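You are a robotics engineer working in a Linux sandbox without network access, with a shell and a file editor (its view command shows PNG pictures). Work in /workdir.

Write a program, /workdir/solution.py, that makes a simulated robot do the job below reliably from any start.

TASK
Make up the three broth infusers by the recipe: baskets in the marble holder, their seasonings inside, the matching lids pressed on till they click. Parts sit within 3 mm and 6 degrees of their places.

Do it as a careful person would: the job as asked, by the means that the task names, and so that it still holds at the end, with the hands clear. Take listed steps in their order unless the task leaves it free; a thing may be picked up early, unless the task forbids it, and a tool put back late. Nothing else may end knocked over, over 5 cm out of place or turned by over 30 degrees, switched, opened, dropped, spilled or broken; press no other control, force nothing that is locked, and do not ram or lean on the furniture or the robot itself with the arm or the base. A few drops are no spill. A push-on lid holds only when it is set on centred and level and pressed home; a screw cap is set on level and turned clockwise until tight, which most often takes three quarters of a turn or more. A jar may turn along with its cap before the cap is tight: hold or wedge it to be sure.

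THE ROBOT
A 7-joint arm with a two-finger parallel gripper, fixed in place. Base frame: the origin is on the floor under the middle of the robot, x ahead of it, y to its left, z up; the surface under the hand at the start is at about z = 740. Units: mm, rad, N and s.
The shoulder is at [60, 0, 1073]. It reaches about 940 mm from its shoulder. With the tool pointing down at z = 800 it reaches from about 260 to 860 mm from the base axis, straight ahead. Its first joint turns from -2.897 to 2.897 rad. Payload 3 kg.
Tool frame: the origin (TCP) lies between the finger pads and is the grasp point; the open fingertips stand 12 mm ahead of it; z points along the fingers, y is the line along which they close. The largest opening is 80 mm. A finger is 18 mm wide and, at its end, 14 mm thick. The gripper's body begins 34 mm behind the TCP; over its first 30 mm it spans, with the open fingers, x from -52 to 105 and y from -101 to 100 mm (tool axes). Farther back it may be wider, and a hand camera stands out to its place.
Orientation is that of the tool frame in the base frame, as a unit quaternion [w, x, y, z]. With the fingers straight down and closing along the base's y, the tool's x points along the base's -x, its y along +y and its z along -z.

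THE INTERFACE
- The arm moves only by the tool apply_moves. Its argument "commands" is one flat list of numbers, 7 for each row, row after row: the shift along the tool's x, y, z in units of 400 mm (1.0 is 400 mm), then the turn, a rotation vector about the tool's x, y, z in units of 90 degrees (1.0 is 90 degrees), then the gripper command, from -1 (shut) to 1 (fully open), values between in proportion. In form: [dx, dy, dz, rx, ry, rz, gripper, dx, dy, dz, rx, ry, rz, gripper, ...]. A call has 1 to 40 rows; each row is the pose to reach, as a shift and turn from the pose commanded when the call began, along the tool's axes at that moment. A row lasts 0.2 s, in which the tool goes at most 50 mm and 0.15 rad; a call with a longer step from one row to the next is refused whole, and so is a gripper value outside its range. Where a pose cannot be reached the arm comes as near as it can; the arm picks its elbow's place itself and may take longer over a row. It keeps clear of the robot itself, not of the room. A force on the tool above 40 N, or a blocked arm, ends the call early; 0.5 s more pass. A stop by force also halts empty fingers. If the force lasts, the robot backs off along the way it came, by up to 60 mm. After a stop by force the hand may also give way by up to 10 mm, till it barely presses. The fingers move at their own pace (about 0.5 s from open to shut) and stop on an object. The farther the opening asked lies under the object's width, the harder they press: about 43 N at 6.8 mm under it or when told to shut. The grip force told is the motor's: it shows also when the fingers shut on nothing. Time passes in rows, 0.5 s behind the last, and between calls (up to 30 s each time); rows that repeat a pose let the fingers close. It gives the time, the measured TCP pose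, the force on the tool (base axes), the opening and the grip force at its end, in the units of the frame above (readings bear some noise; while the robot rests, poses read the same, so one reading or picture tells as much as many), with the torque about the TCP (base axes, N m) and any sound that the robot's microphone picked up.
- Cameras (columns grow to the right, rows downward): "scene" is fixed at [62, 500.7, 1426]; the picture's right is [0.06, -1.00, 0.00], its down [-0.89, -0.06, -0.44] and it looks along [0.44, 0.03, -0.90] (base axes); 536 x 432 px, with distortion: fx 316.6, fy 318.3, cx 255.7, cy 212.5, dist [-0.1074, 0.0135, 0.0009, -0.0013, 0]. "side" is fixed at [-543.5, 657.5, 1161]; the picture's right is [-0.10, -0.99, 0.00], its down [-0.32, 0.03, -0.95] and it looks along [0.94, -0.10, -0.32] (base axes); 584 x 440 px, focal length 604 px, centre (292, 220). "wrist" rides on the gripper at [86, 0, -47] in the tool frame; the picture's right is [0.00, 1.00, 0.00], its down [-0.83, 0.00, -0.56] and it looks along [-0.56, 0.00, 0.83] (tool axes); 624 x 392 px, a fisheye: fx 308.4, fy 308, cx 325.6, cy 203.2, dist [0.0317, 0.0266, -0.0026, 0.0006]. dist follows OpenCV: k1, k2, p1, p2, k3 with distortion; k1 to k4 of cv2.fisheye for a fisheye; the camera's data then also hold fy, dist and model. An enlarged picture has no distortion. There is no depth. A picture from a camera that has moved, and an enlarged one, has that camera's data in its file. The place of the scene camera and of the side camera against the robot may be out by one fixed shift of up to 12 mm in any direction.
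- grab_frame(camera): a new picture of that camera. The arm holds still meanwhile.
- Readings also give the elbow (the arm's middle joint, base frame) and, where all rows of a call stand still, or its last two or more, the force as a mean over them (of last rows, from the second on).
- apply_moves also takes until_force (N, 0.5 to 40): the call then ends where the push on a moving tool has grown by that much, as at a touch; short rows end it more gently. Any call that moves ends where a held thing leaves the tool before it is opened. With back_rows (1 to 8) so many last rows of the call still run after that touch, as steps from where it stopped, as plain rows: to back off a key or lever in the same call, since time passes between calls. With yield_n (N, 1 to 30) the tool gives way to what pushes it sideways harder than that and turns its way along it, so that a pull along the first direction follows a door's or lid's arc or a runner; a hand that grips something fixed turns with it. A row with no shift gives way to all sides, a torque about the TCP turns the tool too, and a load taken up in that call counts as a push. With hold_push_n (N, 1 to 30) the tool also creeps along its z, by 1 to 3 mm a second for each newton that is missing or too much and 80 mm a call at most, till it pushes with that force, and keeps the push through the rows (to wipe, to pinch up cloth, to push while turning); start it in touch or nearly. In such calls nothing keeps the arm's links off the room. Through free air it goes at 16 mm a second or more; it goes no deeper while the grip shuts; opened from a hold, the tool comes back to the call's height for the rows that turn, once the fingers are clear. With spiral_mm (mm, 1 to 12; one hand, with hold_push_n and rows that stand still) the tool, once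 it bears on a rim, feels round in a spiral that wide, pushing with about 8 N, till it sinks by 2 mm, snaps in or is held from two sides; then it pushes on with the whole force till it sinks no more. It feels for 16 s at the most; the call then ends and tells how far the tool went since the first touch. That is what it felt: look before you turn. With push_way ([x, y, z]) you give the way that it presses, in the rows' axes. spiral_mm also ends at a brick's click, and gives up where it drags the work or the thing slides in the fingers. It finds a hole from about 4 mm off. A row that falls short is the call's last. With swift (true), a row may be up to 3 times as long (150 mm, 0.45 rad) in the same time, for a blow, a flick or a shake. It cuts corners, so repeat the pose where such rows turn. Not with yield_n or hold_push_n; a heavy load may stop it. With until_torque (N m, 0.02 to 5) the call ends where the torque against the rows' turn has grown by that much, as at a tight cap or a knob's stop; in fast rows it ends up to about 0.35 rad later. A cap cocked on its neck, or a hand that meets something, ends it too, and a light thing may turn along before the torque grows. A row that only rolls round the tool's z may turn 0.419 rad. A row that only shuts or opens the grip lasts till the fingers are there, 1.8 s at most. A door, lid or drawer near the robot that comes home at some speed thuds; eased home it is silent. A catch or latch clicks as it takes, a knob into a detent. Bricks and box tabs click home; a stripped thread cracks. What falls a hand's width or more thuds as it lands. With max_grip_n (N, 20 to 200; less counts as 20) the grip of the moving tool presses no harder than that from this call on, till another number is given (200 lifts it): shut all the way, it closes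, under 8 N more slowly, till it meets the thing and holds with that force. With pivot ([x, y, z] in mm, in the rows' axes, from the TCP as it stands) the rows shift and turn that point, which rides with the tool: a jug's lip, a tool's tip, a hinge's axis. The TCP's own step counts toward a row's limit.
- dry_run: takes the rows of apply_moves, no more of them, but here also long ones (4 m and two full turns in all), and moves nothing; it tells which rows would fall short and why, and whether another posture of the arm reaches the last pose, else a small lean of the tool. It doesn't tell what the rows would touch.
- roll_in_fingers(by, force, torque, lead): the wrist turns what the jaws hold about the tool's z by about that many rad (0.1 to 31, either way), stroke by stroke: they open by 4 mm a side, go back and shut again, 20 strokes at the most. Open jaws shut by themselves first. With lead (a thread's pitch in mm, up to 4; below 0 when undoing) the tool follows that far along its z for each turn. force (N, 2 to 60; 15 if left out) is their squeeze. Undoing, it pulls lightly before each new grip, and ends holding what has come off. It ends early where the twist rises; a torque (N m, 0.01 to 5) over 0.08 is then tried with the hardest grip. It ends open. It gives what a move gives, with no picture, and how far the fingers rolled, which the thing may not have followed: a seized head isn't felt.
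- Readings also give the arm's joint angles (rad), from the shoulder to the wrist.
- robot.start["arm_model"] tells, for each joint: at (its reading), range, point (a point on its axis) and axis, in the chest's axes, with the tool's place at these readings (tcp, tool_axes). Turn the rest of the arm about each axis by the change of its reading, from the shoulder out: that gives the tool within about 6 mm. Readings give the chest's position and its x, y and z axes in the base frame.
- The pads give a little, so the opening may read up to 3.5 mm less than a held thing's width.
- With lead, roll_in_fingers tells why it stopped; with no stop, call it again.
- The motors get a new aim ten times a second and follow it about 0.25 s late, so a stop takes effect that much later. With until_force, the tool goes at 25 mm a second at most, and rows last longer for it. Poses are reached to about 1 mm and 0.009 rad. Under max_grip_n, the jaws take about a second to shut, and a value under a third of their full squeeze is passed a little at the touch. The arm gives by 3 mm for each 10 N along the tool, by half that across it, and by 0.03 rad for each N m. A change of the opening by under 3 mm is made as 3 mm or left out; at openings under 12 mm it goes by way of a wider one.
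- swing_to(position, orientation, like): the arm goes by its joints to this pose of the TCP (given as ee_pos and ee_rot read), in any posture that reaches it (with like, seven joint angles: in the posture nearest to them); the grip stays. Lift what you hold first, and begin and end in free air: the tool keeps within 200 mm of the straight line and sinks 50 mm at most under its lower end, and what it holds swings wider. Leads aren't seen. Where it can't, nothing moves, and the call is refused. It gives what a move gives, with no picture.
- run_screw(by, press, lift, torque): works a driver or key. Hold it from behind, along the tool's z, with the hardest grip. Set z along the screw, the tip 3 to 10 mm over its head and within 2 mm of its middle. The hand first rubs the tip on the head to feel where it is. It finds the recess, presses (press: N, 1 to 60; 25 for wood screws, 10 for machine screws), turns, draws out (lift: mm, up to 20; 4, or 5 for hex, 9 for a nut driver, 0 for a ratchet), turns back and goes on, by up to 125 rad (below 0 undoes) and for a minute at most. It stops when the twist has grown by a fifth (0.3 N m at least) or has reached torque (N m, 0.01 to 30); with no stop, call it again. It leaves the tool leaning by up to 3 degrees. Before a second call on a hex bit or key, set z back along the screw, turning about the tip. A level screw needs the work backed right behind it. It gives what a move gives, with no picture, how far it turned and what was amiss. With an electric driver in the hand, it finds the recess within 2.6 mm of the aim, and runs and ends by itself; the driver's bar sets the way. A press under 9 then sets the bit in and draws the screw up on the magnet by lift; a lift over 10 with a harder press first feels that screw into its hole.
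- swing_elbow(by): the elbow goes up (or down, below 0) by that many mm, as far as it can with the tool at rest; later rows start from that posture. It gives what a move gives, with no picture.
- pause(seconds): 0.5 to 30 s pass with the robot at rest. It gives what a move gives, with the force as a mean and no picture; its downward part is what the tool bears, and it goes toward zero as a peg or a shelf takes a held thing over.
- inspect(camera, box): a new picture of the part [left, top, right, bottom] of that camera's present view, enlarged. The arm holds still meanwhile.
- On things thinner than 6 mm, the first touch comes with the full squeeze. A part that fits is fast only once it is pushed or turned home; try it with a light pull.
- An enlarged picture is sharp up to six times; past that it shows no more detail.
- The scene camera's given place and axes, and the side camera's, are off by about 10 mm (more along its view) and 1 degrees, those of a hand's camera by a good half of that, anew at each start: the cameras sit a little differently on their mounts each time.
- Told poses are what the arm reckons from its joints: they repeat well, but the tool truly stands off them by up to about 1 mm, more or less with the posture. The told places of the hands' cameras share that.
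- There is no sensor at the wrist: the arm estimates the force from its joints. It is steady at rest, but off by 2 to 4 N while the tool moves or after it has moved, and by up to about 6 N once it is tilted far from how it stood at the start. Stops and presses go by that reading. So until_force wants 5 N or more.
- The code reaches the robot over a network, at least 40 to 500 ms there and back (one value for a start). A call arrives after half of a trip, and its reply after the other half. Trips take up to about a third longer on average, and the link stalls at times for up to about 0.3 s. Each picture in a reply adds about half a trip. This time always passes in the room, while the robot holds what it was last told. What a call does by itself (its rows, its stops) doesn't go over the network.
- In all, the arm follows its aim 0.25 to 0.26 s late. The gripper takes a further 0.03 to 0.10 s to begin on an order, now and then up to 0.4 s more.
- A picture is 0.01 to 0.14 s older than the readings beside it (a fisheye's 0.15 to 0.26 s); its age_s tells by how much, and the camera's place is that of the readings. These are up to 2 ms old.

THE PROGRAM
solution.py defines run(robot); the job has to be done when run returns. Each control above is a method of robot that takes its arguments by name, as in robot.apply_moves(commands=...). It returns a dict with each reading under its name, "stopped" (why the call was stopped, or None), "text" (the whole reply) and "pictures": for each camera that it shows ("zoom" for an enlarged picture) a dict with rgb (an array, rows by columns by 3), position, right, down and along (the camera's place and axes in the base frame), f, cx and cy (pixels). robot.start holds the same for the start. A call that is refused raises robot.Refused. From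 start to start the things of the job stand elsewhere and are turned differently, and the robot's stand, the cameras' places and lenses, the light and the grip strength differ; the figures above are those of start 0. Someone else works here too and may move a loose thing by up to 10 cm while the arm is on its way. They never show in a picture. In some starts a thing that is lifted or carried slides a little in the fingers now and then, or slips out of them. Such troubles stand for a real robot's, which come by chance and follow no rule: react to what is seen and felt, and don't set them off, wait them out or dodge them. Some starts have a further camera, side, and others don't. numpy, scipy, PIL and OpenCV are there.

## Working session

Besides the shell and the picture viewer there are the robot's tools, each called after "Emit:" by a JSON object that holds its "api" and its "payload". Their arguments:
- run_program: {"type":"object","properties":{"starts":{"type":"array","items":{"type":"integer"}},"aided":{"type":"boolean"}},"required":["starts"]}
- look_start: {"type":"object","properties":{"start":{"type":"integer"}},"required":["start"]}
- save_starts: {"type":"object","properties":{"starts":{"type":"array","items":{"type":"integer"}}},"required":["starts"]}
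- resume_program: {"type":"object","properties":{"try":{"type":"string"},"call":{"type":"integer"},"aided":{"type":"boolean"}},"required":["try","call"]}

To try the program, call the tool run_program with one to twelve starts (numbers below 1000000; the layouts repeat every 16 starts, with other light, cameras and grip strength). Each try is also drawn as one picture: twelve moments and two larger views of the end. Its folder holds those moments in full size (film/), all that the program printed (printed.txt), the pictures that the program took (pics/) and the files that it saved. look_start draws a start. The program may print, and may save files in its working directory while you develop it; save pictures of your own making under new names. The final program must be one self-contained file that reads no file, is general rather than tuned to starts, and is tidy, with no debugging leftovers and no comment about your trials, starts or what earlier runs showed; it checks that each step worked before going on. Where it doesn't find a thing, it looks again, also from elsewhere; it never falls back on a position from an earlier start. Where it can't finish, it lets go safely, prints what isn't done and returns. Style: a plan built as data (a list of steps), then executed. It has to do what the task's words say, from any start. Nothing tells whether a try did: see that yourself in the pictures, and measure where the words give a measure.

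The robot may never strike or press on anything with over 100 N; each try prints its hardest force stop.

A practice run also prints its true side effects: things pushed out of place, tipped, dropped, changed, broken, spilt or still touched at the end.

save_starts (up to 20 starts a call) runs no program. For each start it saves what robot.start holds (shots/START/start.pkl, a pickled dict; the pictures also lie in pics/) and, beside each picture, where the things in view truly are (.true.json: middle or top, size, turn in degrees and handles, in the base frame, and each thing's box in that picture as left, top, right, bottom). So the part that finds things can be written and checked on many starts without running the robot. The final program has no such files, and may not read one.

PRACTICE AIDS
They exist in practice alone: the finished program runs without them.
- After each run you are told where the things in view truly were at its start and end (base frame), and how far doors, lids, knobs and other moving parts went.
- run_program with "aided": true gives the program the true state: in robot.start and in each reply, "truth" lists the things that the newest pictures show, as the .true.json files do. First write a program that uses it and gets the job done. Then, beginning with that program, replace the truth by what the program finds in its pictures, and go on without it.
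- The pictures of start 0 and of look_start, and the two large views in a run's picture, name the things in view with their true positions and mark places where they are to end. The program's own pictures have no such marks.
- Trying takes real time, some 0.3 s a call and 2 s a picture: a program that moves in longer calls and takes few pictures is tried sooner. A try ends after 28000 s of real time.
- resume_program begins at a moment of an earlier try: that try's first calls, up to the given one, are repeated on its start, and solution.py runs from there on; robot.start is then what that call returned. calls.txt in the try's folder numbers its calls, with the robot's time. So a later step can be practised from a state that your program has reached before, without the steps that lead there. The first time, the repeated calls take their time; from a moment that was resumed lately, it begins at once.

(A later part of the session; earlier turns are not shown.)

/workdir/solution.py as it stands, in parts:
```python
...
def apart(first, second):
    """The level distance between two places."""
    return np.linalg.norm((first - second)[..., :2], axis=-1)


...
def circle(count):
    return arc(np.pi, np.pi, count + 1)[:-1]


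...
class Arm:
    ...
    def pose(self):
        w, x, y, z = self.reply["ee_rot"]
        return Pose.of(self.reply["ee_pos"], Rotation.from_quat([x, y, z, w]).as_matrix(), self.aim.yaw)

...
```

```bash
cd /workdir && cat src/80_cook.py
```

```text
# ---------------------------------------------------------------- looking and handling

class Cook:
    """Looks round the table and carries out the steps."""

    def __init__(self, robot):
        self.robot, self.arm = robot, Arm(robot)
        self.mount, self.white, self.room = np.zeros(6), None, None
        self.wanted = [(step.kind, step.colour if step.kind in RIMS else "") for step in PLAN]
        self.held = self.taken = self.last_seen = None
        self.well_poses, self.insides, self.clicked = {}, {}, set()

    # ------------------------------------------------------------ looking

    def look(self):
        view = View(self.robot.grab_frame(camera="wrist")["pictures"]["wrist"], self.mount)
        if self.mount.any():
            for points in finger_points(self.arm.opening, 10.0):
                view.hide(self.arm.pose.world(points))
        return view

    def look_from(self, pose):
        """A picture from the pose, or from as near to it as the arm gets."""
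        self.arm.move(pose, settle=3)
        return self.look()

    def viewpoint(self, target, height, tilts=(-0.55,), turn=0.0):
        """The pose that has the camera as nearly straight over the target as the arm can get, turned about that far."""
        outward, choices = unit(azimuth(target)), []
        liked = Pose(target, self.arm.aim.yaw + turn, self.arm.aim.lean)
        for pull, tilt, yaw in itertools.product(range(0, 240, 30), tilts, yaws(target, np.pi / 6, self.arm.aim.yaw)):
            pose = Pose.putting(CAMERA_AT, target + [*(-pull * outward), height], yaw,
                                tilt * unit(yaw) + pull / height / 2 * outward)
            choices.append((pose, pull / 20 + 0.3 * pose.turn_to(liked)))
        return self.room.chart().roomiest(choices, OPEN, "look")

    def look_down(self, target, height, turn=0.0):
        self.travel(self.viewpoint(target, height, turn=turn), self.room.chart(), OPEN)
        return self.look()

    def overviews(self, places, height):
        """Goes from place to place and gives each with a picture from over it, but for those it can't get to."""
        for place in places:
            with suppress(Trouble):
                yield place, self.look_down(place, height)

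    def look_at_well(self, colour):
        """A close picture of a well, each time from the same pose."""
        if colour not in self.well_poses:
            self.well_poses[colour] = self.viewpoint(self.room.well(colour), 150, (-0.55, -0.35))
        self.travel(self.well_poses[colour], self.room.chart(), OPEN)
        return self.look()

    def find_holder(self):
        """Looks round in front of the robot. The hand turns only once it is there, clear of a mast on the stand."""
        start = np.clip(azimuth(self.arm.aim.at), -1.2, 1.2)
        for heading in (start, *np.copysign(0.6, start) * np.arange(2.5, -3, -1)):
            place = np.r_[SHOULDER[:2] + 430 * unit(heading), 1080]
            self.arm.move(replace(self.arm.aim, at=place))
            holder = spot_holder(self.look_from(Pose(place, heading)))
            if holder:
                return holder
        raise Trouble("the holder is not to be seen")

    def calibrate(self, holder):
        """Pictures the holder from all round, which fixes both its place and the camera's. Returns the pictures."""
        views, frames = [], []
        for target, turn, tilt, distance in HOLDER_VIEWS:
            yaw = holder.angle + np.pi / 2 + turn
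            pose = Pose.putting(CAMERA_AT + distance * CAMERA_AXES[:, 2], holder.world(target), yaw, tilt * unit(yaw))
            view = self.look_from(pose) if pose.reachable() else None
            rough = view and spot_holder(view)
            if rough:
                views.append(view)
                frames.append(fit_holder(view, rough, (8, 4)))
        if len(views) < 4:
            raise Trouble("the holder is not to be seen well enough")
        for _ in range(2):
            mount, holder = calibrate(views, frames)
            frames = [fit_holder(view, holder, (4, 3)) for view in views]
        self.mount, self.room = mount, Room(holder)
        marble = holder.world([[[u, v, 0] for u in (-132, -46, 46, 132) for v in range(-28, 40, 4)]])
        self.white = np.nanmedian(np.vstack([view.colours(marble) for view in views]), (0, 1))
        return views

    def survey(self):
        """Finds the holder, the card, the board and the loose things."""
        views = self.calibrate(self.find_holder())
        room = self.room
        room.card = find_card(views, room.holder.frame)
        if not room.card:
            raise Trouble("the recipe card is not to be seen")
        for lookout, view in self.overviews(room.on_table(LOOKOUTS), 340):
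            board = None if room.board else find_board(view, self.white)
            room.board = room.board or board
            self.notice(view, lookout, 260)
            if board:
                beyond = 1.5 * board.frame.origin - 0.5 * room.holder.frame.origin
                self.note_clutter([view, self.look_down(beyond, 340)])
            if room.board and len(room.loose) >= len(self.wanted):
                return
        if not room.board:
            raise Trouble("the board is not to be seen")

    def note_clutter(self, views):
        room = self.room
        room.hide_kit(views, *(slab.frame.world(box_points((slab.u, slab.v, (TABLE - slab.frame.origin[2], 0)), 20))
                               for slab in (room.holder, room.board)))
        room.clutter = cKDTree(find_clutter(views, self.white, room.board.frame.origin, 360))

    def sightings(self, view, middle, reach):
        """The things still wanted that a picture shows round the middle; of baskets and lids, those that stand free."""
        room = self.room
        for kind, colour in {name for name in self.wanted if name[0] in RIMS}:
            for guess in spot_rims(view, kind, colour, np.array([*middle[:2], TABLE + RIM_HEIGHT[kind]]), reach):
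                guess = room.rest(view, guess, RIM_HEIGHT[kind])
                if guess is None or room.holder.covers(guess, 15):
                    continue
                top, share = fit_rim(view, kind, colour, guess, 5.0)
                if share > 0.7 and np.linalg.norm(top - view.level(top, guess[2])) < 0.07 * np.linalg.norm(top - view.at):
                    yield Thing(kind, colour, view.level(top, guess[2]), misfit=1 - share)
        for kind, guess in spot_seasonings(view, self.white, np.array([*middle[:2], BOARD_TOP + 8]), reach):
            guess = room.rest(view, guess, SEASONINGS[kind][1][2] / 2)
            if (kind, "") in self.wanted and guess is not None and room.may_be_food(view, guess):
                found = fit_seasoning(view, self.white, kind, guess)
                if found:
                    yield Thing(kind, "", *found)

    def notice(self, view, middle, reach):
        """Brings the list of loose things up to date with a picture. Returns those seen in it."""
        known, kept = self.room.loose, []
        seen = [thing for thing in self.sightings(view, middle, reach) if apart(thing.at, middle) < 1.3 * reach]
        doubts = {thing: thing.misfit - 0.5 * any(other.name == thing.name and thing.overlaps(other) for other in known)
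                  for thing in seen}
        for thing in known:
            if apart(thing.at, middle) > reach / 2 or np.isnan(view.colours(thing.foot[None] + up(thing.height))).any():
                doubts[thing] = thing.misfit + 0.5
        for thing in sorted(doubts, key=doubts.get):
            alike = sum(other.name == thing.name for other in kept)
            if alike < self.wanted.count(thing.name) and not any(map(thing.overlaps, kept)):
                kept.append(thing)
        self.room.loose = kept
        return [thing for thing in seen if thing in kept]

    def spot_fallen(self, kind, colour, view, middle):
        """The top and the lean of a basket or lid that lies askew round the middle of a picture; or None.
        It doesn't show against the label of its colour, so that is looked at from the side."""
        room, label = self.room, self.room.label(colour)
        room.hide_kit([view], label, *room.band(colour))
        patches = spot_colour(view, colour, middle + up(35), 200)[:2]
        if apart(middle, label.mean(0)) < 60:
            patches.append(label.mean(0) + up(20))
        for patch in patches:
            views = [self.look_down(patch + aside, 210) for aside in 80 * circle(3)]
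            room.hide_kit(views, label)
            top, lean, share = fit_fallen(views, kind, colour, patch)
            if share > 0.8:
                return top, lean
        return None

    def locate(self, kind, colour):
        """The known things of that kind. If there are none, looks for them, first where one was lost."""
        room, places = self.room, self.room.on_table(LOOKOUTS)
        if self.last_seen is not None:
            lost = np.array([*self.last_seen[:2], TABLE])
            places = [lost, *(lost + 110 * circle(3)), *sorted(places, key=lambda place: apart(place, lost))]
        for place, view in self.overviews(itertools.takewhile(lambda _: not room.known(kind, colour), places), 370):
            self.notice(view, place, 260)
            fallen = kind in RIMS and not room.known(kind, colour) and self.spot_fallen(kind, colour, view, place)
            if fallen:
                self.stand_up(kind, colour, *fallen)
        if not room.known(kind, colour):
            raise Trouble(f"the {kind} is not to be seen")
        return room.known(kind, colour)

    # ------------------------------------------------------------ moving and gripping

    def travel(self, goal, chart, jaws=None, shunned=()):
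        arm = self.arm
        load = self.held.load if self.held else np.zeros((0, 3))
        way = chart.route(arm.aim, goal, max(jaws or 0.0, arm.opening), load, shunned)
        arm.raise_elbow()
        arm.go(*way, jaws=jaws, step=25.0 if self.held else 45.0, settle=3)

    def hold_for(self, thing):
        chart = self.room.chart(without=thing)
        choices = [(held, cost + 0.25 * held.grip.turn_to(self.arm.aim)) for held, cost in grips(thing)]
        return cheapest(choices, lambda held: chart.cramp(held.grip, held.jaws), f"no room to grip the {thing.kind}")

    def close_look(self, thing, attempt):
        """A picture of a thing: first from over its grip, if the camera has it in view from there, then from other sides."""
        with suppress(NoRoom):
            held = not attempt and self.hold_for(thing)
            if held and held.grip.tilt < STEEPEST_LOOK:
                self.travel(held.grip.shifted(up(HOVER)), self.room.chart(), held.jaws)
                return self.look()
        return self.look_down(thing.at, 170 + 15 * attempt, turn=(-1) ** attempt * attempt / 2)

    def approach(self, kind, colour):
        """Goes to a thing of that kind, till it is seen from close by where it is expected. Returns it."""
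        room = self.room
        for attempt in range(6):
            thing = min(self.locate(kind, colour), key=lambda thing: apart(thing.at, room.holder.frame.origin))
            self.last_seen = thing.at
            with suppress(NoRoom):
                for found in self.notice(self.close_look(thing, attempt), thing.at, 90):
                    if found.name == thing.name and apart(found.at, thing.at) < 12:
                        return found
        raise Trouble(f"the {kind} can't be made out from close by")

    def fetch(self, kind, colour):
        """Takes a thing of that kind. A lid that can't be gripped square where it stands is first set out."""
        held = self.hold_for(self.approach(kind, colour))
        if kind == "lid" and abs(held.grip.skew) > 0.1:
            self.room.loose.remove(held.thing)
            self.set_out(held, held.grip)
            held = self.hold_for(self.approach(kind, colour))
        self.travel(held.grip.shifted(up(HOVER)), self.room.chart(), held.jaws)
        self.room.loose.remove(held.thing)
        self.take(held, held.grip)

    def take(self, held, pose):
        """Comes down from over the pose, grips and lifts."""
        arm, kind = self.arm, held.thing.kind
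        limit = 200.0 if kind in SOFT else 20.0 if kind in SEASONINGS else 40.0
        arm.go(pose, slack=3.0, step=5.0, settle=2, until_force=8.0, max_grip_n=limit)
        self.held = self.taken = held
        if kind not in SOFT:
            arm.go(arm.aim, jaws=0.0)
        elif not arm.pinch(held.width):
            self.release()
        self.check_grip()
        arm.go(pose.shifted(up(HOVER)), step=12.0)

    def stand_up(self, kind, colour, top, lean):
        """Sets out a basket or lid that lies askew. A basket in a tight spot may first be laid down in the open."""
        chart, ways = self.room.chart(), list(fallen_grips(kind, colour, top, lean))
        if kind == "basket" and np.linalg.norm(lean) > 1.0:
            ways += lying_grips(colour, top, lean)
        self.set_out(*cheapest(ways, lambda way: chart.cramp(way[1], way[0].jaws), f"no room to grip the fallen {kind}"))

    def set_out(self, held, pose):
        """Takes a basket or lid from the pose and stands it on a spare spot."""
        arm, room, chart, thing = self.arm, self.room, self.room.chart(), held.thing
        spots = [spot for spot in room.on_table(SPARE_SPOTS)
                 if (chart.layers[-1][chart.cells(spot + 30 * circle(12))] < TABLE + 25).all()]
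        down = chart.roomiest([(other, cost + apart(spot, thing.at) / 100 + 0.25 * other.turn_to(pose))
                               for spot in spots for other, cost in standings(held, spot)],
                              held.jaws, f"stand the {thing.kind} up")
        self.travel(pose.shifted(up(2 * HOVER)), chart, held.jaws)
        self.take(held, pose)
        self.haul(down.shifted(up(HOVER)), down.at)
        arm.move(down, step=5.0, settle=2, until_force=8.0)
        room.loose.append(Thing(*thing.name, np.array([*arm.aim.world(held.load).mean(0)[:2], TABLE + thing.height])))
        self.release()

    def holding(self):
        """Whether the thing taken is in the fingers. A pinch on soft food is too light to tell by its force."""
        arm, held = self.arm, self.held
        return held and abs(arm.opening - held.width) < 9 and (held.thing.kind in SOFT or arm.reply["grasp_force"] > 3.0)

    def check_grip(self):
        if not self.holding():
            raise Trouble("it is not in the fingers")

    def carry(self, place, hover, heading=None):
        """Takes the held thing to that height over the place. Returns the tool's yaw for setting it down."""
        yaw = self.yaw_for(place, heading)
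        self.haul(self.held.pose_for(place + up(hover), yaw), place)
        return yaw

    def yaw_for(self, place, heading=None):
        held, choices = self.held, []
        for yaw in yaws(place, np.pi / 12, held.grip.yaw):
            pose = held.pose_for(place, yaw)
            askew = 0.0 if heading is None else held.askew(yaw, heading)
            choices.append((pose, 0.25 * pose.turn_to(self.arm.aim) + askew))
        return self.room.chart().roomiest(choices, held.width + 14, f"set the {held.thing.kind} down").yaw

    def haul(self, goal, place):
        """Travels with the held thing, but not over any open basket other than one at the place."""
        shunned = [basket.at for colour, basket in self.room.baskets.items()
                   if colour not in self.room.lids and apart(basket.at, place) > 30]
        self.travel(goal, self.room.chart(), shunned=shunned)
        self.check_grip()

    def show_lid(self, place):
        """Holds the lid near the place, rather before than behind it, where the camera sees nothing else of its colour."""
        held, room, yaw = self.held, self.room, self.yaw_for(place)
        alike = np.vstack([room.label(held.thing.colour), place + 30 * circle(24), place + 30 * circle(24) - up(15)])
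        chart, choices = room.chart(), []
        for aside in np.vstack([reach * circle(12) for reach in (50, 70, 90, 110, 130)]):
            spot = place + aside + up(45)
            pose = held.pose_for(spot, yaw)
            camera = pose.world(CAMERA_AT)
            behind = camera + (alike - camera) * (spot[2] - camera[2]) / (alike[:, 2:] - camera[2])
            if (apart(behind, spot).min() > 40 and chart.clearance([pose], held.load) > MARGINS[1]
                    and all(apart(pose.at, basket.at) > 60 for colour, basket in room.baskets.items() if colour not in room.lids)):
                way = apart(spot, place) + apart(spot, self.arm.aim.at) / 2 + room.holder.frame.local(spot)[1]
                choices.append((pose, way / 40 + sum(not stop.reachable() for stop in self.arm.aim.line_to(pose, 25.0)) / 3))
        self.haul(chart.roomiest(choices, KNOB_WIDTH, "look at the lid"), place)

    def measure_held(self):
        """Sees how the basket or lid now sits in the fingers."""
        thing, pose = self.held.thing, self.arm.pose
        expected = pose.world(self.held.grip.local(thing.at))
        top, slant, share = fit_held(self.look(), thing.kind, thing.colour, expected, pose)
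        if share > 0.45:
            upright = rotation(-slant) if np.linalg.norm(slant) > 0.05 else np.eye(3)
            self.held = Held(Thing(thing.kind, thing.colour, pose.at + upright @ (top - pose.at)),
                             Pose.of(pose.at, upright @ pose.axes, pose.yaw), self.held.width)

    def release(self):
        arm = self.arm
        arm.move(arm.aim, jaws=max(arm.opening, self.held.width if self.held else 0) + 12, settle=1)
        self.held = None
        arm.go(arm.aim.shifted(up(HOVER)), step=15.0)

    def recover(self):
        """Puts back what is still held, and lifts the hand clear."""
        arm = self.arm
        if self.holding():
            try:
                arm.go(arm.aim.shifted(up(20)), step=10.0)
                place, yaw = self.taken.thing.at, self.taken.grip.yaw
                self.travel(self.held.pose_for(place + up(HOVER), yaw), self.room.chart())
            except Trouble as trouble:
                print(f"The {self.held.thing.kind} goes down where it is: {trouble}.")
            foot = arm.aim.world(self.held.load)[:, 2].min()
            if self.holding():
                arm.move(arm.aim.shifted(up(TABLE - 2 - foot)), step=5.0, until_force=6.0)
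        if self.held:
            self.last_seen = arm.aim.at
            self.release()
        arm.move(arm.aim.raised_to(max(arm.aim.at[2], TABLE + 100)), step=15.0)

    # ------------------------------------------------------------ the steps and their checks

    def seat(self, step):
        arm, well, depth = self.arm, self.room.well(step.colour), HOLDER_TOP - WELL_FLOOR
        self.fetch(step.kind, step.colour)
        for _ in range(3):
            yaw = self.carry(well, depth + 16)
            if self.held.grip.tilt < STEEPEST_LOOK:
                self.measure_held()
            seated = self.held.pose_for(well, yaw)
            arm.go(seated.shifted(up(depth + 6)), step=6.0, settle=2)
            arm.sink_to(seated, 5.0)
            if arm.pose.at[2] < seated.at[2] + 5:
                return self.release()
            arm.go(seated.shifted(up(depth + 16)), step=6.0)
        raise Trouble("the basket does not go into its well")

    def seated(self, step):
        """Whether the basket is in its well. Notes its place and how it looks inside."""
        well, view = self.room.well(step.colour), self.look_at_well(step.colour)
        top, share = fit_rim(view, "basket", step.colour, well, 4.0)
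        if share < 0.7 or apart(top, well) > 3 or abs(top[2] - well[2]) > 7:
            return False
        self.room.baskets[step.colour] = Thing("basket", step.colour, view.level(top, well[2]))
        self.insides[step.colour] = inside(view, self.white, view.level(top, well[2]))
        return True

    def add(self, step):
        arm, holder = self.arm, self.room.holder.frame
        self.fetch(step.kind, "")
        corner = Frame(self.room.baskets[step.colour].at, holder.angle).world([*np.multiply(step.corner, 7.0), 0])
        place = corner + up(self.held.thing.height + 0.3)
        yaw = self.carry(place, 18, holder.angle + np.pi / 2)
        arm.go(self.held.pose_for(place, yaw), step=5.0, settle=2, until_force=8.0)
        self.release()

    def added(self, step):
        before = self.insides[step.colour]
        if not self.seated(step):
            raise Trouble(f"the {step.colour} basket has left its well")
        return changed_area(before, self.insides[step.colour]) > 60

    def press(self, step):
        arm, place = self.arm, self.room.lid_place(step.colour)
        self.fetch(step.kind, step.colour)
        for _ in range(3):
            self.show_lid(place)
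            self.measure_held()
            closed = self.held.pose_for(place, self.carry(place, 25))
            arm.go(closed.shifted(up(12)), step=6.0, settle=2)
            if arm.press_home(closed):
                self.clicked.add(step.colour)
                return self.release()
            arm.go(closed.shifted(up(25)), step=6.0)
        raise Trouble("the lid does not click")

    def pressed(self, step):
        if step.colour not in self.clicked:
            return False
        place = self.room.lid_place(step.colour)
        top, share = fit_rim(self.look_at_well(step.colour), "lid", step.colour, place, 4.0)
        if share < 0.7 or apart(top, place) > 3:
            return False
        self.room.lids[step.colour] = Thing("lid", step.colour, place)
        return True

    def passes(self, check, step):
        """The outcome of a check, which gets a second try if the hand is held up on its way to look."""
        with suppress(Trouble):
            return check(step)
        self.recover()
        return check(step)

    def carry_out(self, step):
        """Tries a step till its check is passed. Returns whether it was."""
        do, check = {"seat": (self.seat, self.seated), "add": (self.add, self.added),
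                     "press": (self.press, self.pressed)}[step.action]
        for _ in range(ATTEMPTS):
            self.taken = None
            try:
                do(step)
            except Trouble as trouble:
                print(f"Could not {step}: {trouble}.")
                self.recover()
            if self.taken and self.passes(check, step):
                self.wanted.pop(0)
                return True
        return False


def run(robot):
    cook, steps = Cook(robot), list(PLAN)
    try:
        cook.survey()
        while steps and cook.carry_out(steps[0]):
            steps.pop(0)
    except (Trouble, robot.Refused) as trouble:
        print(f"Stopped: {trouble}.")
    with suppress(Trouble, robot.Refused):
        cook.recover()
        cook.arm.move(cook.arm.aim.shifted(up(2 * HOVER)))
    for step in steps:
        print(f"Not done: {step}.")
```

```bash
cd /workdir && cat src/00_head.py src/20_arm.py
```

```text
"""Makes up three broth infusers: baskets into the marble holder, seasonings in, lids on.

Everything is found with the hand camera. Lengths are in mm, angles in rad, forces in N.
"""
import itertools
import re
from contextlib import suppress
from dataclasses import dataclass, field, replace

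import cv2
import numpy as np
from scipy.ndimage import gaussian_filter1d
from scipy.optimize import differential_evolution, least_squares
from scipy.spatial import cKDTree
from scipy.spatial.transform import Rotation


@dataclass(frozen=True)
class Step:
    action: str
    kind: str
    colour: str
    corner: tuple = (0, 0)

    def __str__(self):
        return f"{self.action} the {self.kind} of the {self.colour} infuser"


# The recipe card's steps. A corner is where the card draws a seasoning in its basket: (right, back).
COLOURS = ("green", "red", "yellow")
FILLINGS = {"yellow": ("spring onion", "lime", "ginger"),
            "red": ("chilli", "lemongrass", "garlic"),
            "green": ("shallot", "mushroom", "carrot")}
PLAN = [*(Step("seat", "basket", colour) for colour in COLOURS),
        *(Step("add", "cube", colour, (1, 1)) for colour in COLOURS),
        *(Step("add", kind, colour, corner) for colour, kinds in FILLINGS.items()
          for kind, corner in zip(kinds, ((1, -1), (-1, -1), (-1, 1)))),
        *(Step("press", "lid", colour) for colour in COLOURS)]
ATTEMPTS = 5
HARDEST_PUSH = 32.0

# The arm and the hand. The hand's boxes are x, y and z ranges in the tool frame; a finger's y starts at its pad.
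SHOULDER = np.array([60.0, 0.0, 1073.0])
UPPER_ARM, FOREARM, FOREARM_KINK = 326.6, 392.8, 0.212
WRIST_BACK, WRIST_ASIDE = 207.0, 88.0
STRETCH, ROLL, LEAST_BEND = (290.0, 717.5), (-2.0, 3.58), 0.3
HEADINGS = (-2.75, 3.6)
OPEN = 80.0
PAD_MIDDLE, PAD_HALF = 3.0, 9.0
FINGER_BOXES = (((-9, 9), (0, 14), (-6, 12)), ((-10.5, 10.5), (6, 26), (-34, -6)))
BODY_BOXES = (((-18.5, 18.5), (-102, 102), (-112, -34)), ((-52, -29), (-18, 18), (-87, -43)),
              ((74, 116), (-16, 16), (-85, -54)), ((84, 104), (-16, 16), (-54, -42)),
              ((-45, 45), (-90, 105), (-170, -112)), ((-60, 60), (-60, 60), (-260, -170)))
CAMERA_AT = np.array([85.8, 0.0, -47.6])
CAMERA_AXES = np.array([[0.0, -0.8277, -0.5612], [1.0, 0.0, 0.0], [0.0, -0.5612, 0.8277]])

# The kit. The holder's frame lies on its top, in the middle well.
TABLE = 740.0
BOARD_TOP, HOLDER_TOP, WELL_FLOOR = TABLE + 12, TABLE + 30, TABLE + 10
HOLDER_U, HOLDER_V = (-141.0, 141.0), (-73.0, 49.0)
WELL_U = {"yellow": -92.0, "red": 0.0, "green": 92.0}
LABEL_V, LABEL_HALF = -54.0, np.array([42.8, 17.25, 0.0])
CARD_LEAN, CARD_WIDTH, CARD_LENGTH = np.radians(30), 420.0, 305.0
CLUTTER_HEIGHT = 125.0
# Coloured rims: radius, depth and facing (out or in) of each wall; height of the rim's top over the foot.
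RIMS = {"basket": ((29.3, 11.5, 1), (26.5, 7.2, -1)), "lid": ((29.5, 3.0, 1),)}
RIM_HEIGHT = {"basket": 55.0, "lid": 10.0}
KNOB_WIDTH, KNOB_HEIGHT = 16.0, 20.0
STEEL_RADIUS, WALL_WIDTH = {"basket": 28.0, "lid": 26.0}, 6.0
# How far over the rim's top the pads hold a part; on a lid that stands upright they go as low as they can.
GRIP_RISE = {"basket": -5.75, "lid": 16.5}
# Shape, size and shade (log of red/green, of blue/green and of lightness, all against the marble).
SEASONINGS = {
    "cube": ("block", (15, 15, 15), (0.33, -0.67, -0.9)),
    "ginger": ("log", (22, 18, 15), (0.16, -0.27, -0.4)),
    "lime": ("block", (18, 18, 17), (-0.28, -1.12, -1.06)),
    "spring onion": ("log", (22, 16, 15), (-0.5, -0.6, -1.0)),
    "garlic": ("egg", (24, 17, 15), (0.02, -0.08, 0.0)),
    "lemongrass": ("log", (22, 16, 15), (0.02, -0.38, -0.15)),
    "chilli": ("egg", (22, 18, 17), (1.35, -0.18, -1.15)),
    "carrot": ("drum", (20, 20, 15), (0.7, -1.08, -0.75)),
    "mushroom": ("egg", (21, 21, 16), (0.33, -0.23, -1.29)),
    "shallot": ("egg", (24, 16, 16), (0.61, 0.52, -0.75)),
}
ROUND_ABOUT = {"block": ([0], [1], [2]), "log": ([0], [1, 2]), "drum": ([0, 1], [2]), "egg": ([0, 1, 2],)}
GROUNDS = {"board": (-0.03, 0.07, -1.25), "table": (-0.15, -0.08, -0.4), "shadow": (-0.14, -0.07, -1.0),
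           "marble": (0.0, 0.0, -0.2), "print": (0.0, -0.03, -0.75)}
SOFT = ("mushroom",)
PALE = ("garlic", "marble", "print")

# Clearances that the planner tells apart, and the height over a grip from which the hand looks at it.
MARGINS, HOVER = (1.5, 6.0, 12.0, 20.0), 45.0
# The detour that is worth making to carry a thing one mm lower, and to spare it one mm of the way over the kit,
# from which it would tumble, or over ground from which it would be hard to get back.
CLIMB_COST, KIT_COST, ASTRAY_COST = 6.0, 2.0, 5.0
# That ground: so near to the card, and so far to the holder's right, where the table may end.
NEAR_CARD, FAR_RIGHT = 80.0, 310.0
# The greatest tilt of the tool towards the camera's side at which the camera still looks down on what is gripped.
STEEPEST_LOOK = 0.35
# The tilts of the tool between which it can stand a part on the table; a lid may be let go leaning.
STANDING_TILTS = {"basket": (-1.5, 1.0), "lid": (-np.pi, np.pi)}
# Views of the holder: target in its frame, turn from its back, tilt and distance.
HOLDER_VIEWS = (((0, -35, 0), -1.3, 0.0, 300), ((40, 30, 10), 0.0, 0.1, 350), ((-90, 30, 10), 0.0, 0.1, 350),
                ((0, -70, 0), 0.0, -0.3, 230), ((0, -35, 0), 1.3, 0.0, 300), ((20, -35, 0), 2.2, -0.3, 280),
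                ((0, -10, 0), 3.0, -0.45, 280))
# Places to look down on, and places to stand a part on, in the holder's frame.
LOOKOUTS = ((270, -130), (270, 60), (-290, -70), (0, -170), (200, -320), (430, -60), (-250, -290), (-460, -120))
SPARE_SPOTS = tuple(itertools.product((60, 0, 120, -60, 180), (-170, -230)))


# ---------------------------------------------------------------- the arm

class Trouble(Exception):
    """A step did not go as planned."""


class NoRoom(Trouble):
    """No pose or way was found; nothing has moved."""


class Arm:
    """Moves the tool through absolute poses and keeps the last readings."""

    def __init__(self, robot):
        self.robot = robot
        self.reply = robot.start
        self.jaws, self.clicks = OPEN, 0
        self.aim = Pose(np.zeros(3), azimuth(robot.start["ee_pos"]))
        self.aim = self.pose

    @property
    def pose(self):
        w, x, y, z = self.reply["ee_rot"]
        return Pose.of(self.reply["ee_pos"], Rotation.from_quat([x, y, z, w]).as_matrix(), self.aim.yaw)

    @property
    def opening(self):
        return self.reply["opening"]

    def send(self, rows, pressing=False, **options):
        """One call. Returns whether it ran to its end. A pressing arm gives way, so its pose doesn't tell its aim."""
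        axes, commands = self.aim.axes, []
        for row in rows:
            turn = Rotation.from_matrix(axes.T @ row.axes).as_rotvec()
            commands += [*((row.at - self.aim.at) @ axes / 400), *(turn / (np.pi / 2)), self.jaws / 40 - 1]
        self.reply = self.robot.apply_moves(commands=[float(value) for value in commands], **options)
        self.clicks += bool(re.search("heard.*(snap|click)", self.reply["text"]))
        arrived = not self.reply["stopped"] and "out of reach" not in self.reply["text"]
        self.aim = rows[-1] if pressing and arrived else self.pose
        return arrived

    def move(self, *goals, jaws=None, step=45.0, settle=0, **options):
        """Goes through the goals in straight lines. Returns whether it arrived."""
        self.jaws = self.jaws if jaws is None else float(np.clip(jaws, 0, OPEN))
        rows = [row for start, goal in zip((self.aim, *goals), goals) for row in start.line_to(goal, step)]
        rows += rows[-1:] * settle
        while rows:
            count = next((k for k, row in enumerate(rows[:40]) if self.aim.turn_to(row) > 2.5), 40)
            if not self.send(rows[:count], **options):
                return False
            rows = rows[count:]
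        return True

    def pinch(self, width):
        """Closes on soft food, a millimetre farther at each try, till it is just held. Returns whether it is.

        The jaws step by whole millimetres, by three at least, and bite if they end well over the opening asked.
        So they open between the tries, and are asked for a little more than the opening that they will reach."""
        stop = width - 0.3
        while stop > width - 6:
            stop, forces = self.opening - round(self.opening - stop), []
            for _ in range(2):
                self.go(self.aim, jaws=stop + 0.35)
                forces.append(self.reply["grasp_force"])
            if np.mean(forces) > 0.33:
                return True
            self.go(self.aim, jaws=stop + 4)
            stop -= 1
        return False

    def sink_to(self, goal, slack):
        """Lowers a held part to a touch; if that is over the goal by more than the slack, feels round for the way in."""
        self.move(goal.shifted(up(-3)), step=3.0, until_force=8.0)
        if self.pose.at[2] > goal.at[2] + slack:
            self.move(self.aim, settle=1, hold_push_n=10.0, spiral_mm=4.0, push_way=(up(-1) @ self.aim.axes).tolist())

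    def press_home(self, goal):
        """Sets a held part on and pushes harder by steps till it clicks, then eases off. Returns whether it clicked."""
        free, clicks = self.reply["wrist_force"][2], self.clicks
        self.sink_to(goal, 2.5)
        for _ in range(12):
            if self.clicks > clicks or self.reply["wrist_force"][2] - free > HARDEST_PUSH:
                break
            self.move(self.aim.shifted(up(-3)), step=1.5, pressing=True)
        self.move(self.aim.raised_to(self.pose.at[2]), step=4.0)
        return self.clicks > clicks

    def raise_elbow(self):
        """The elbow drifts sideways over many moves, which costs reach."""
        if abs(self.reply["joint angles"][2]) > 0.5:
            self.reply = self.robot.swing_elbow(by=200.0)

    def go(self, *goals, slack=0.0, **options):
        """A move that has to arrive, or be stopped no farther from its end than the slack."""
        if not self.move(*goals, **options) and np.linalg.norm(self.pose.at - goals[-1].at) > slack:
            raise Trouble(self.reply["stopped"] or "the arm fell short")


def finger_points(opening, spacing=5.0):
    """Points on each box of each finger, in the tool frame."""
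    return [(box_points(box, spacing) + [0, opening / 2, 0]) * [1, side, 1] for box in FINGER_BOXES for side in (1, -1)]


BODY_POINTS = np.vstack([box_points(box, 14.0 if box[2][1] > -150 else 30.0) for box in BODY_BOXES])
```

```bash
cd /workdir && python - <<'EOF'
p='src/80_cook.py'
s=open(p).read()
old='''        chart, choices = room.chart(), []
        for aside in np.vstack([reach * circle(12) for reach in (50, 70, 90, 110, 130)]):'''
new='''        uncovered = [basket.at for colour, basket in room.baskets.items() if colour not in room.lids]
        chart, choices = room.chart(), []
        for aside in np.vstack([reach * circle(12) for reach in (50, 70, 90, 110, 130)]):'''
assert s.count(old)==1
s=s.replace(old,new)
old='''                    and all(apart(pose.at, basket.at) > 60 for colour, basket in room.baskets.items() if colour not in room.lids)):'''
new='''                    and all(apart(pose.at, basket) > 60 for basket in uncovered)):'''
assert s.count(old)==1
s=s.replace(old,new)
open(p,'w').write(s)
EOF
./build.sh final && wc -l solution.py && grep -n "open(\|pickle\|truth\|imwrite\|\.save\|log\.txt" solution.py; grep -n "print(" solution.py; python -m pyflakes solution.py 2>/dev/null; tail -20 solution.py; rm -rf src_080; cp -r src src_080; cp solution.py solution_080.txt; timeout 500 python fake.py 1 1 0 0 5 2>&1 | tail -8
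```

```text
1595 solution.py
1484:                print(f"The {self.held.thing.kind} goes down where it is: {trouble}.")
1575:                print(f"Could not {step}: {trouble}.")
1590:        print(f"Stopped: {trouble}.")
1595:        print(f"Not done: {step}.")
                self.recover()
            if self.taken and self.passes(check, step):
                self.wanted.pop(0)
                return True
        return False


def run(robot):
    cook, steps = Cook(robot), list(PLAN)
    try:
        cook.survey()
        while steps and cook.carry_out(steps[0]):
            steps.pop(0)
    except (Trouble, robot.Refused) as trouble:
        print(f"Stopped: {trouble}.")
    with suppress(Trouble, robot.Refused):
        cook.recover()
        cook.arm.move(cook.arm.aim.shifted(up(2 * HOVER)))
    for step in steps:
        print(f"Not done: {step}.")
0 1 top869 32s 
5 1 top870 26s 
```

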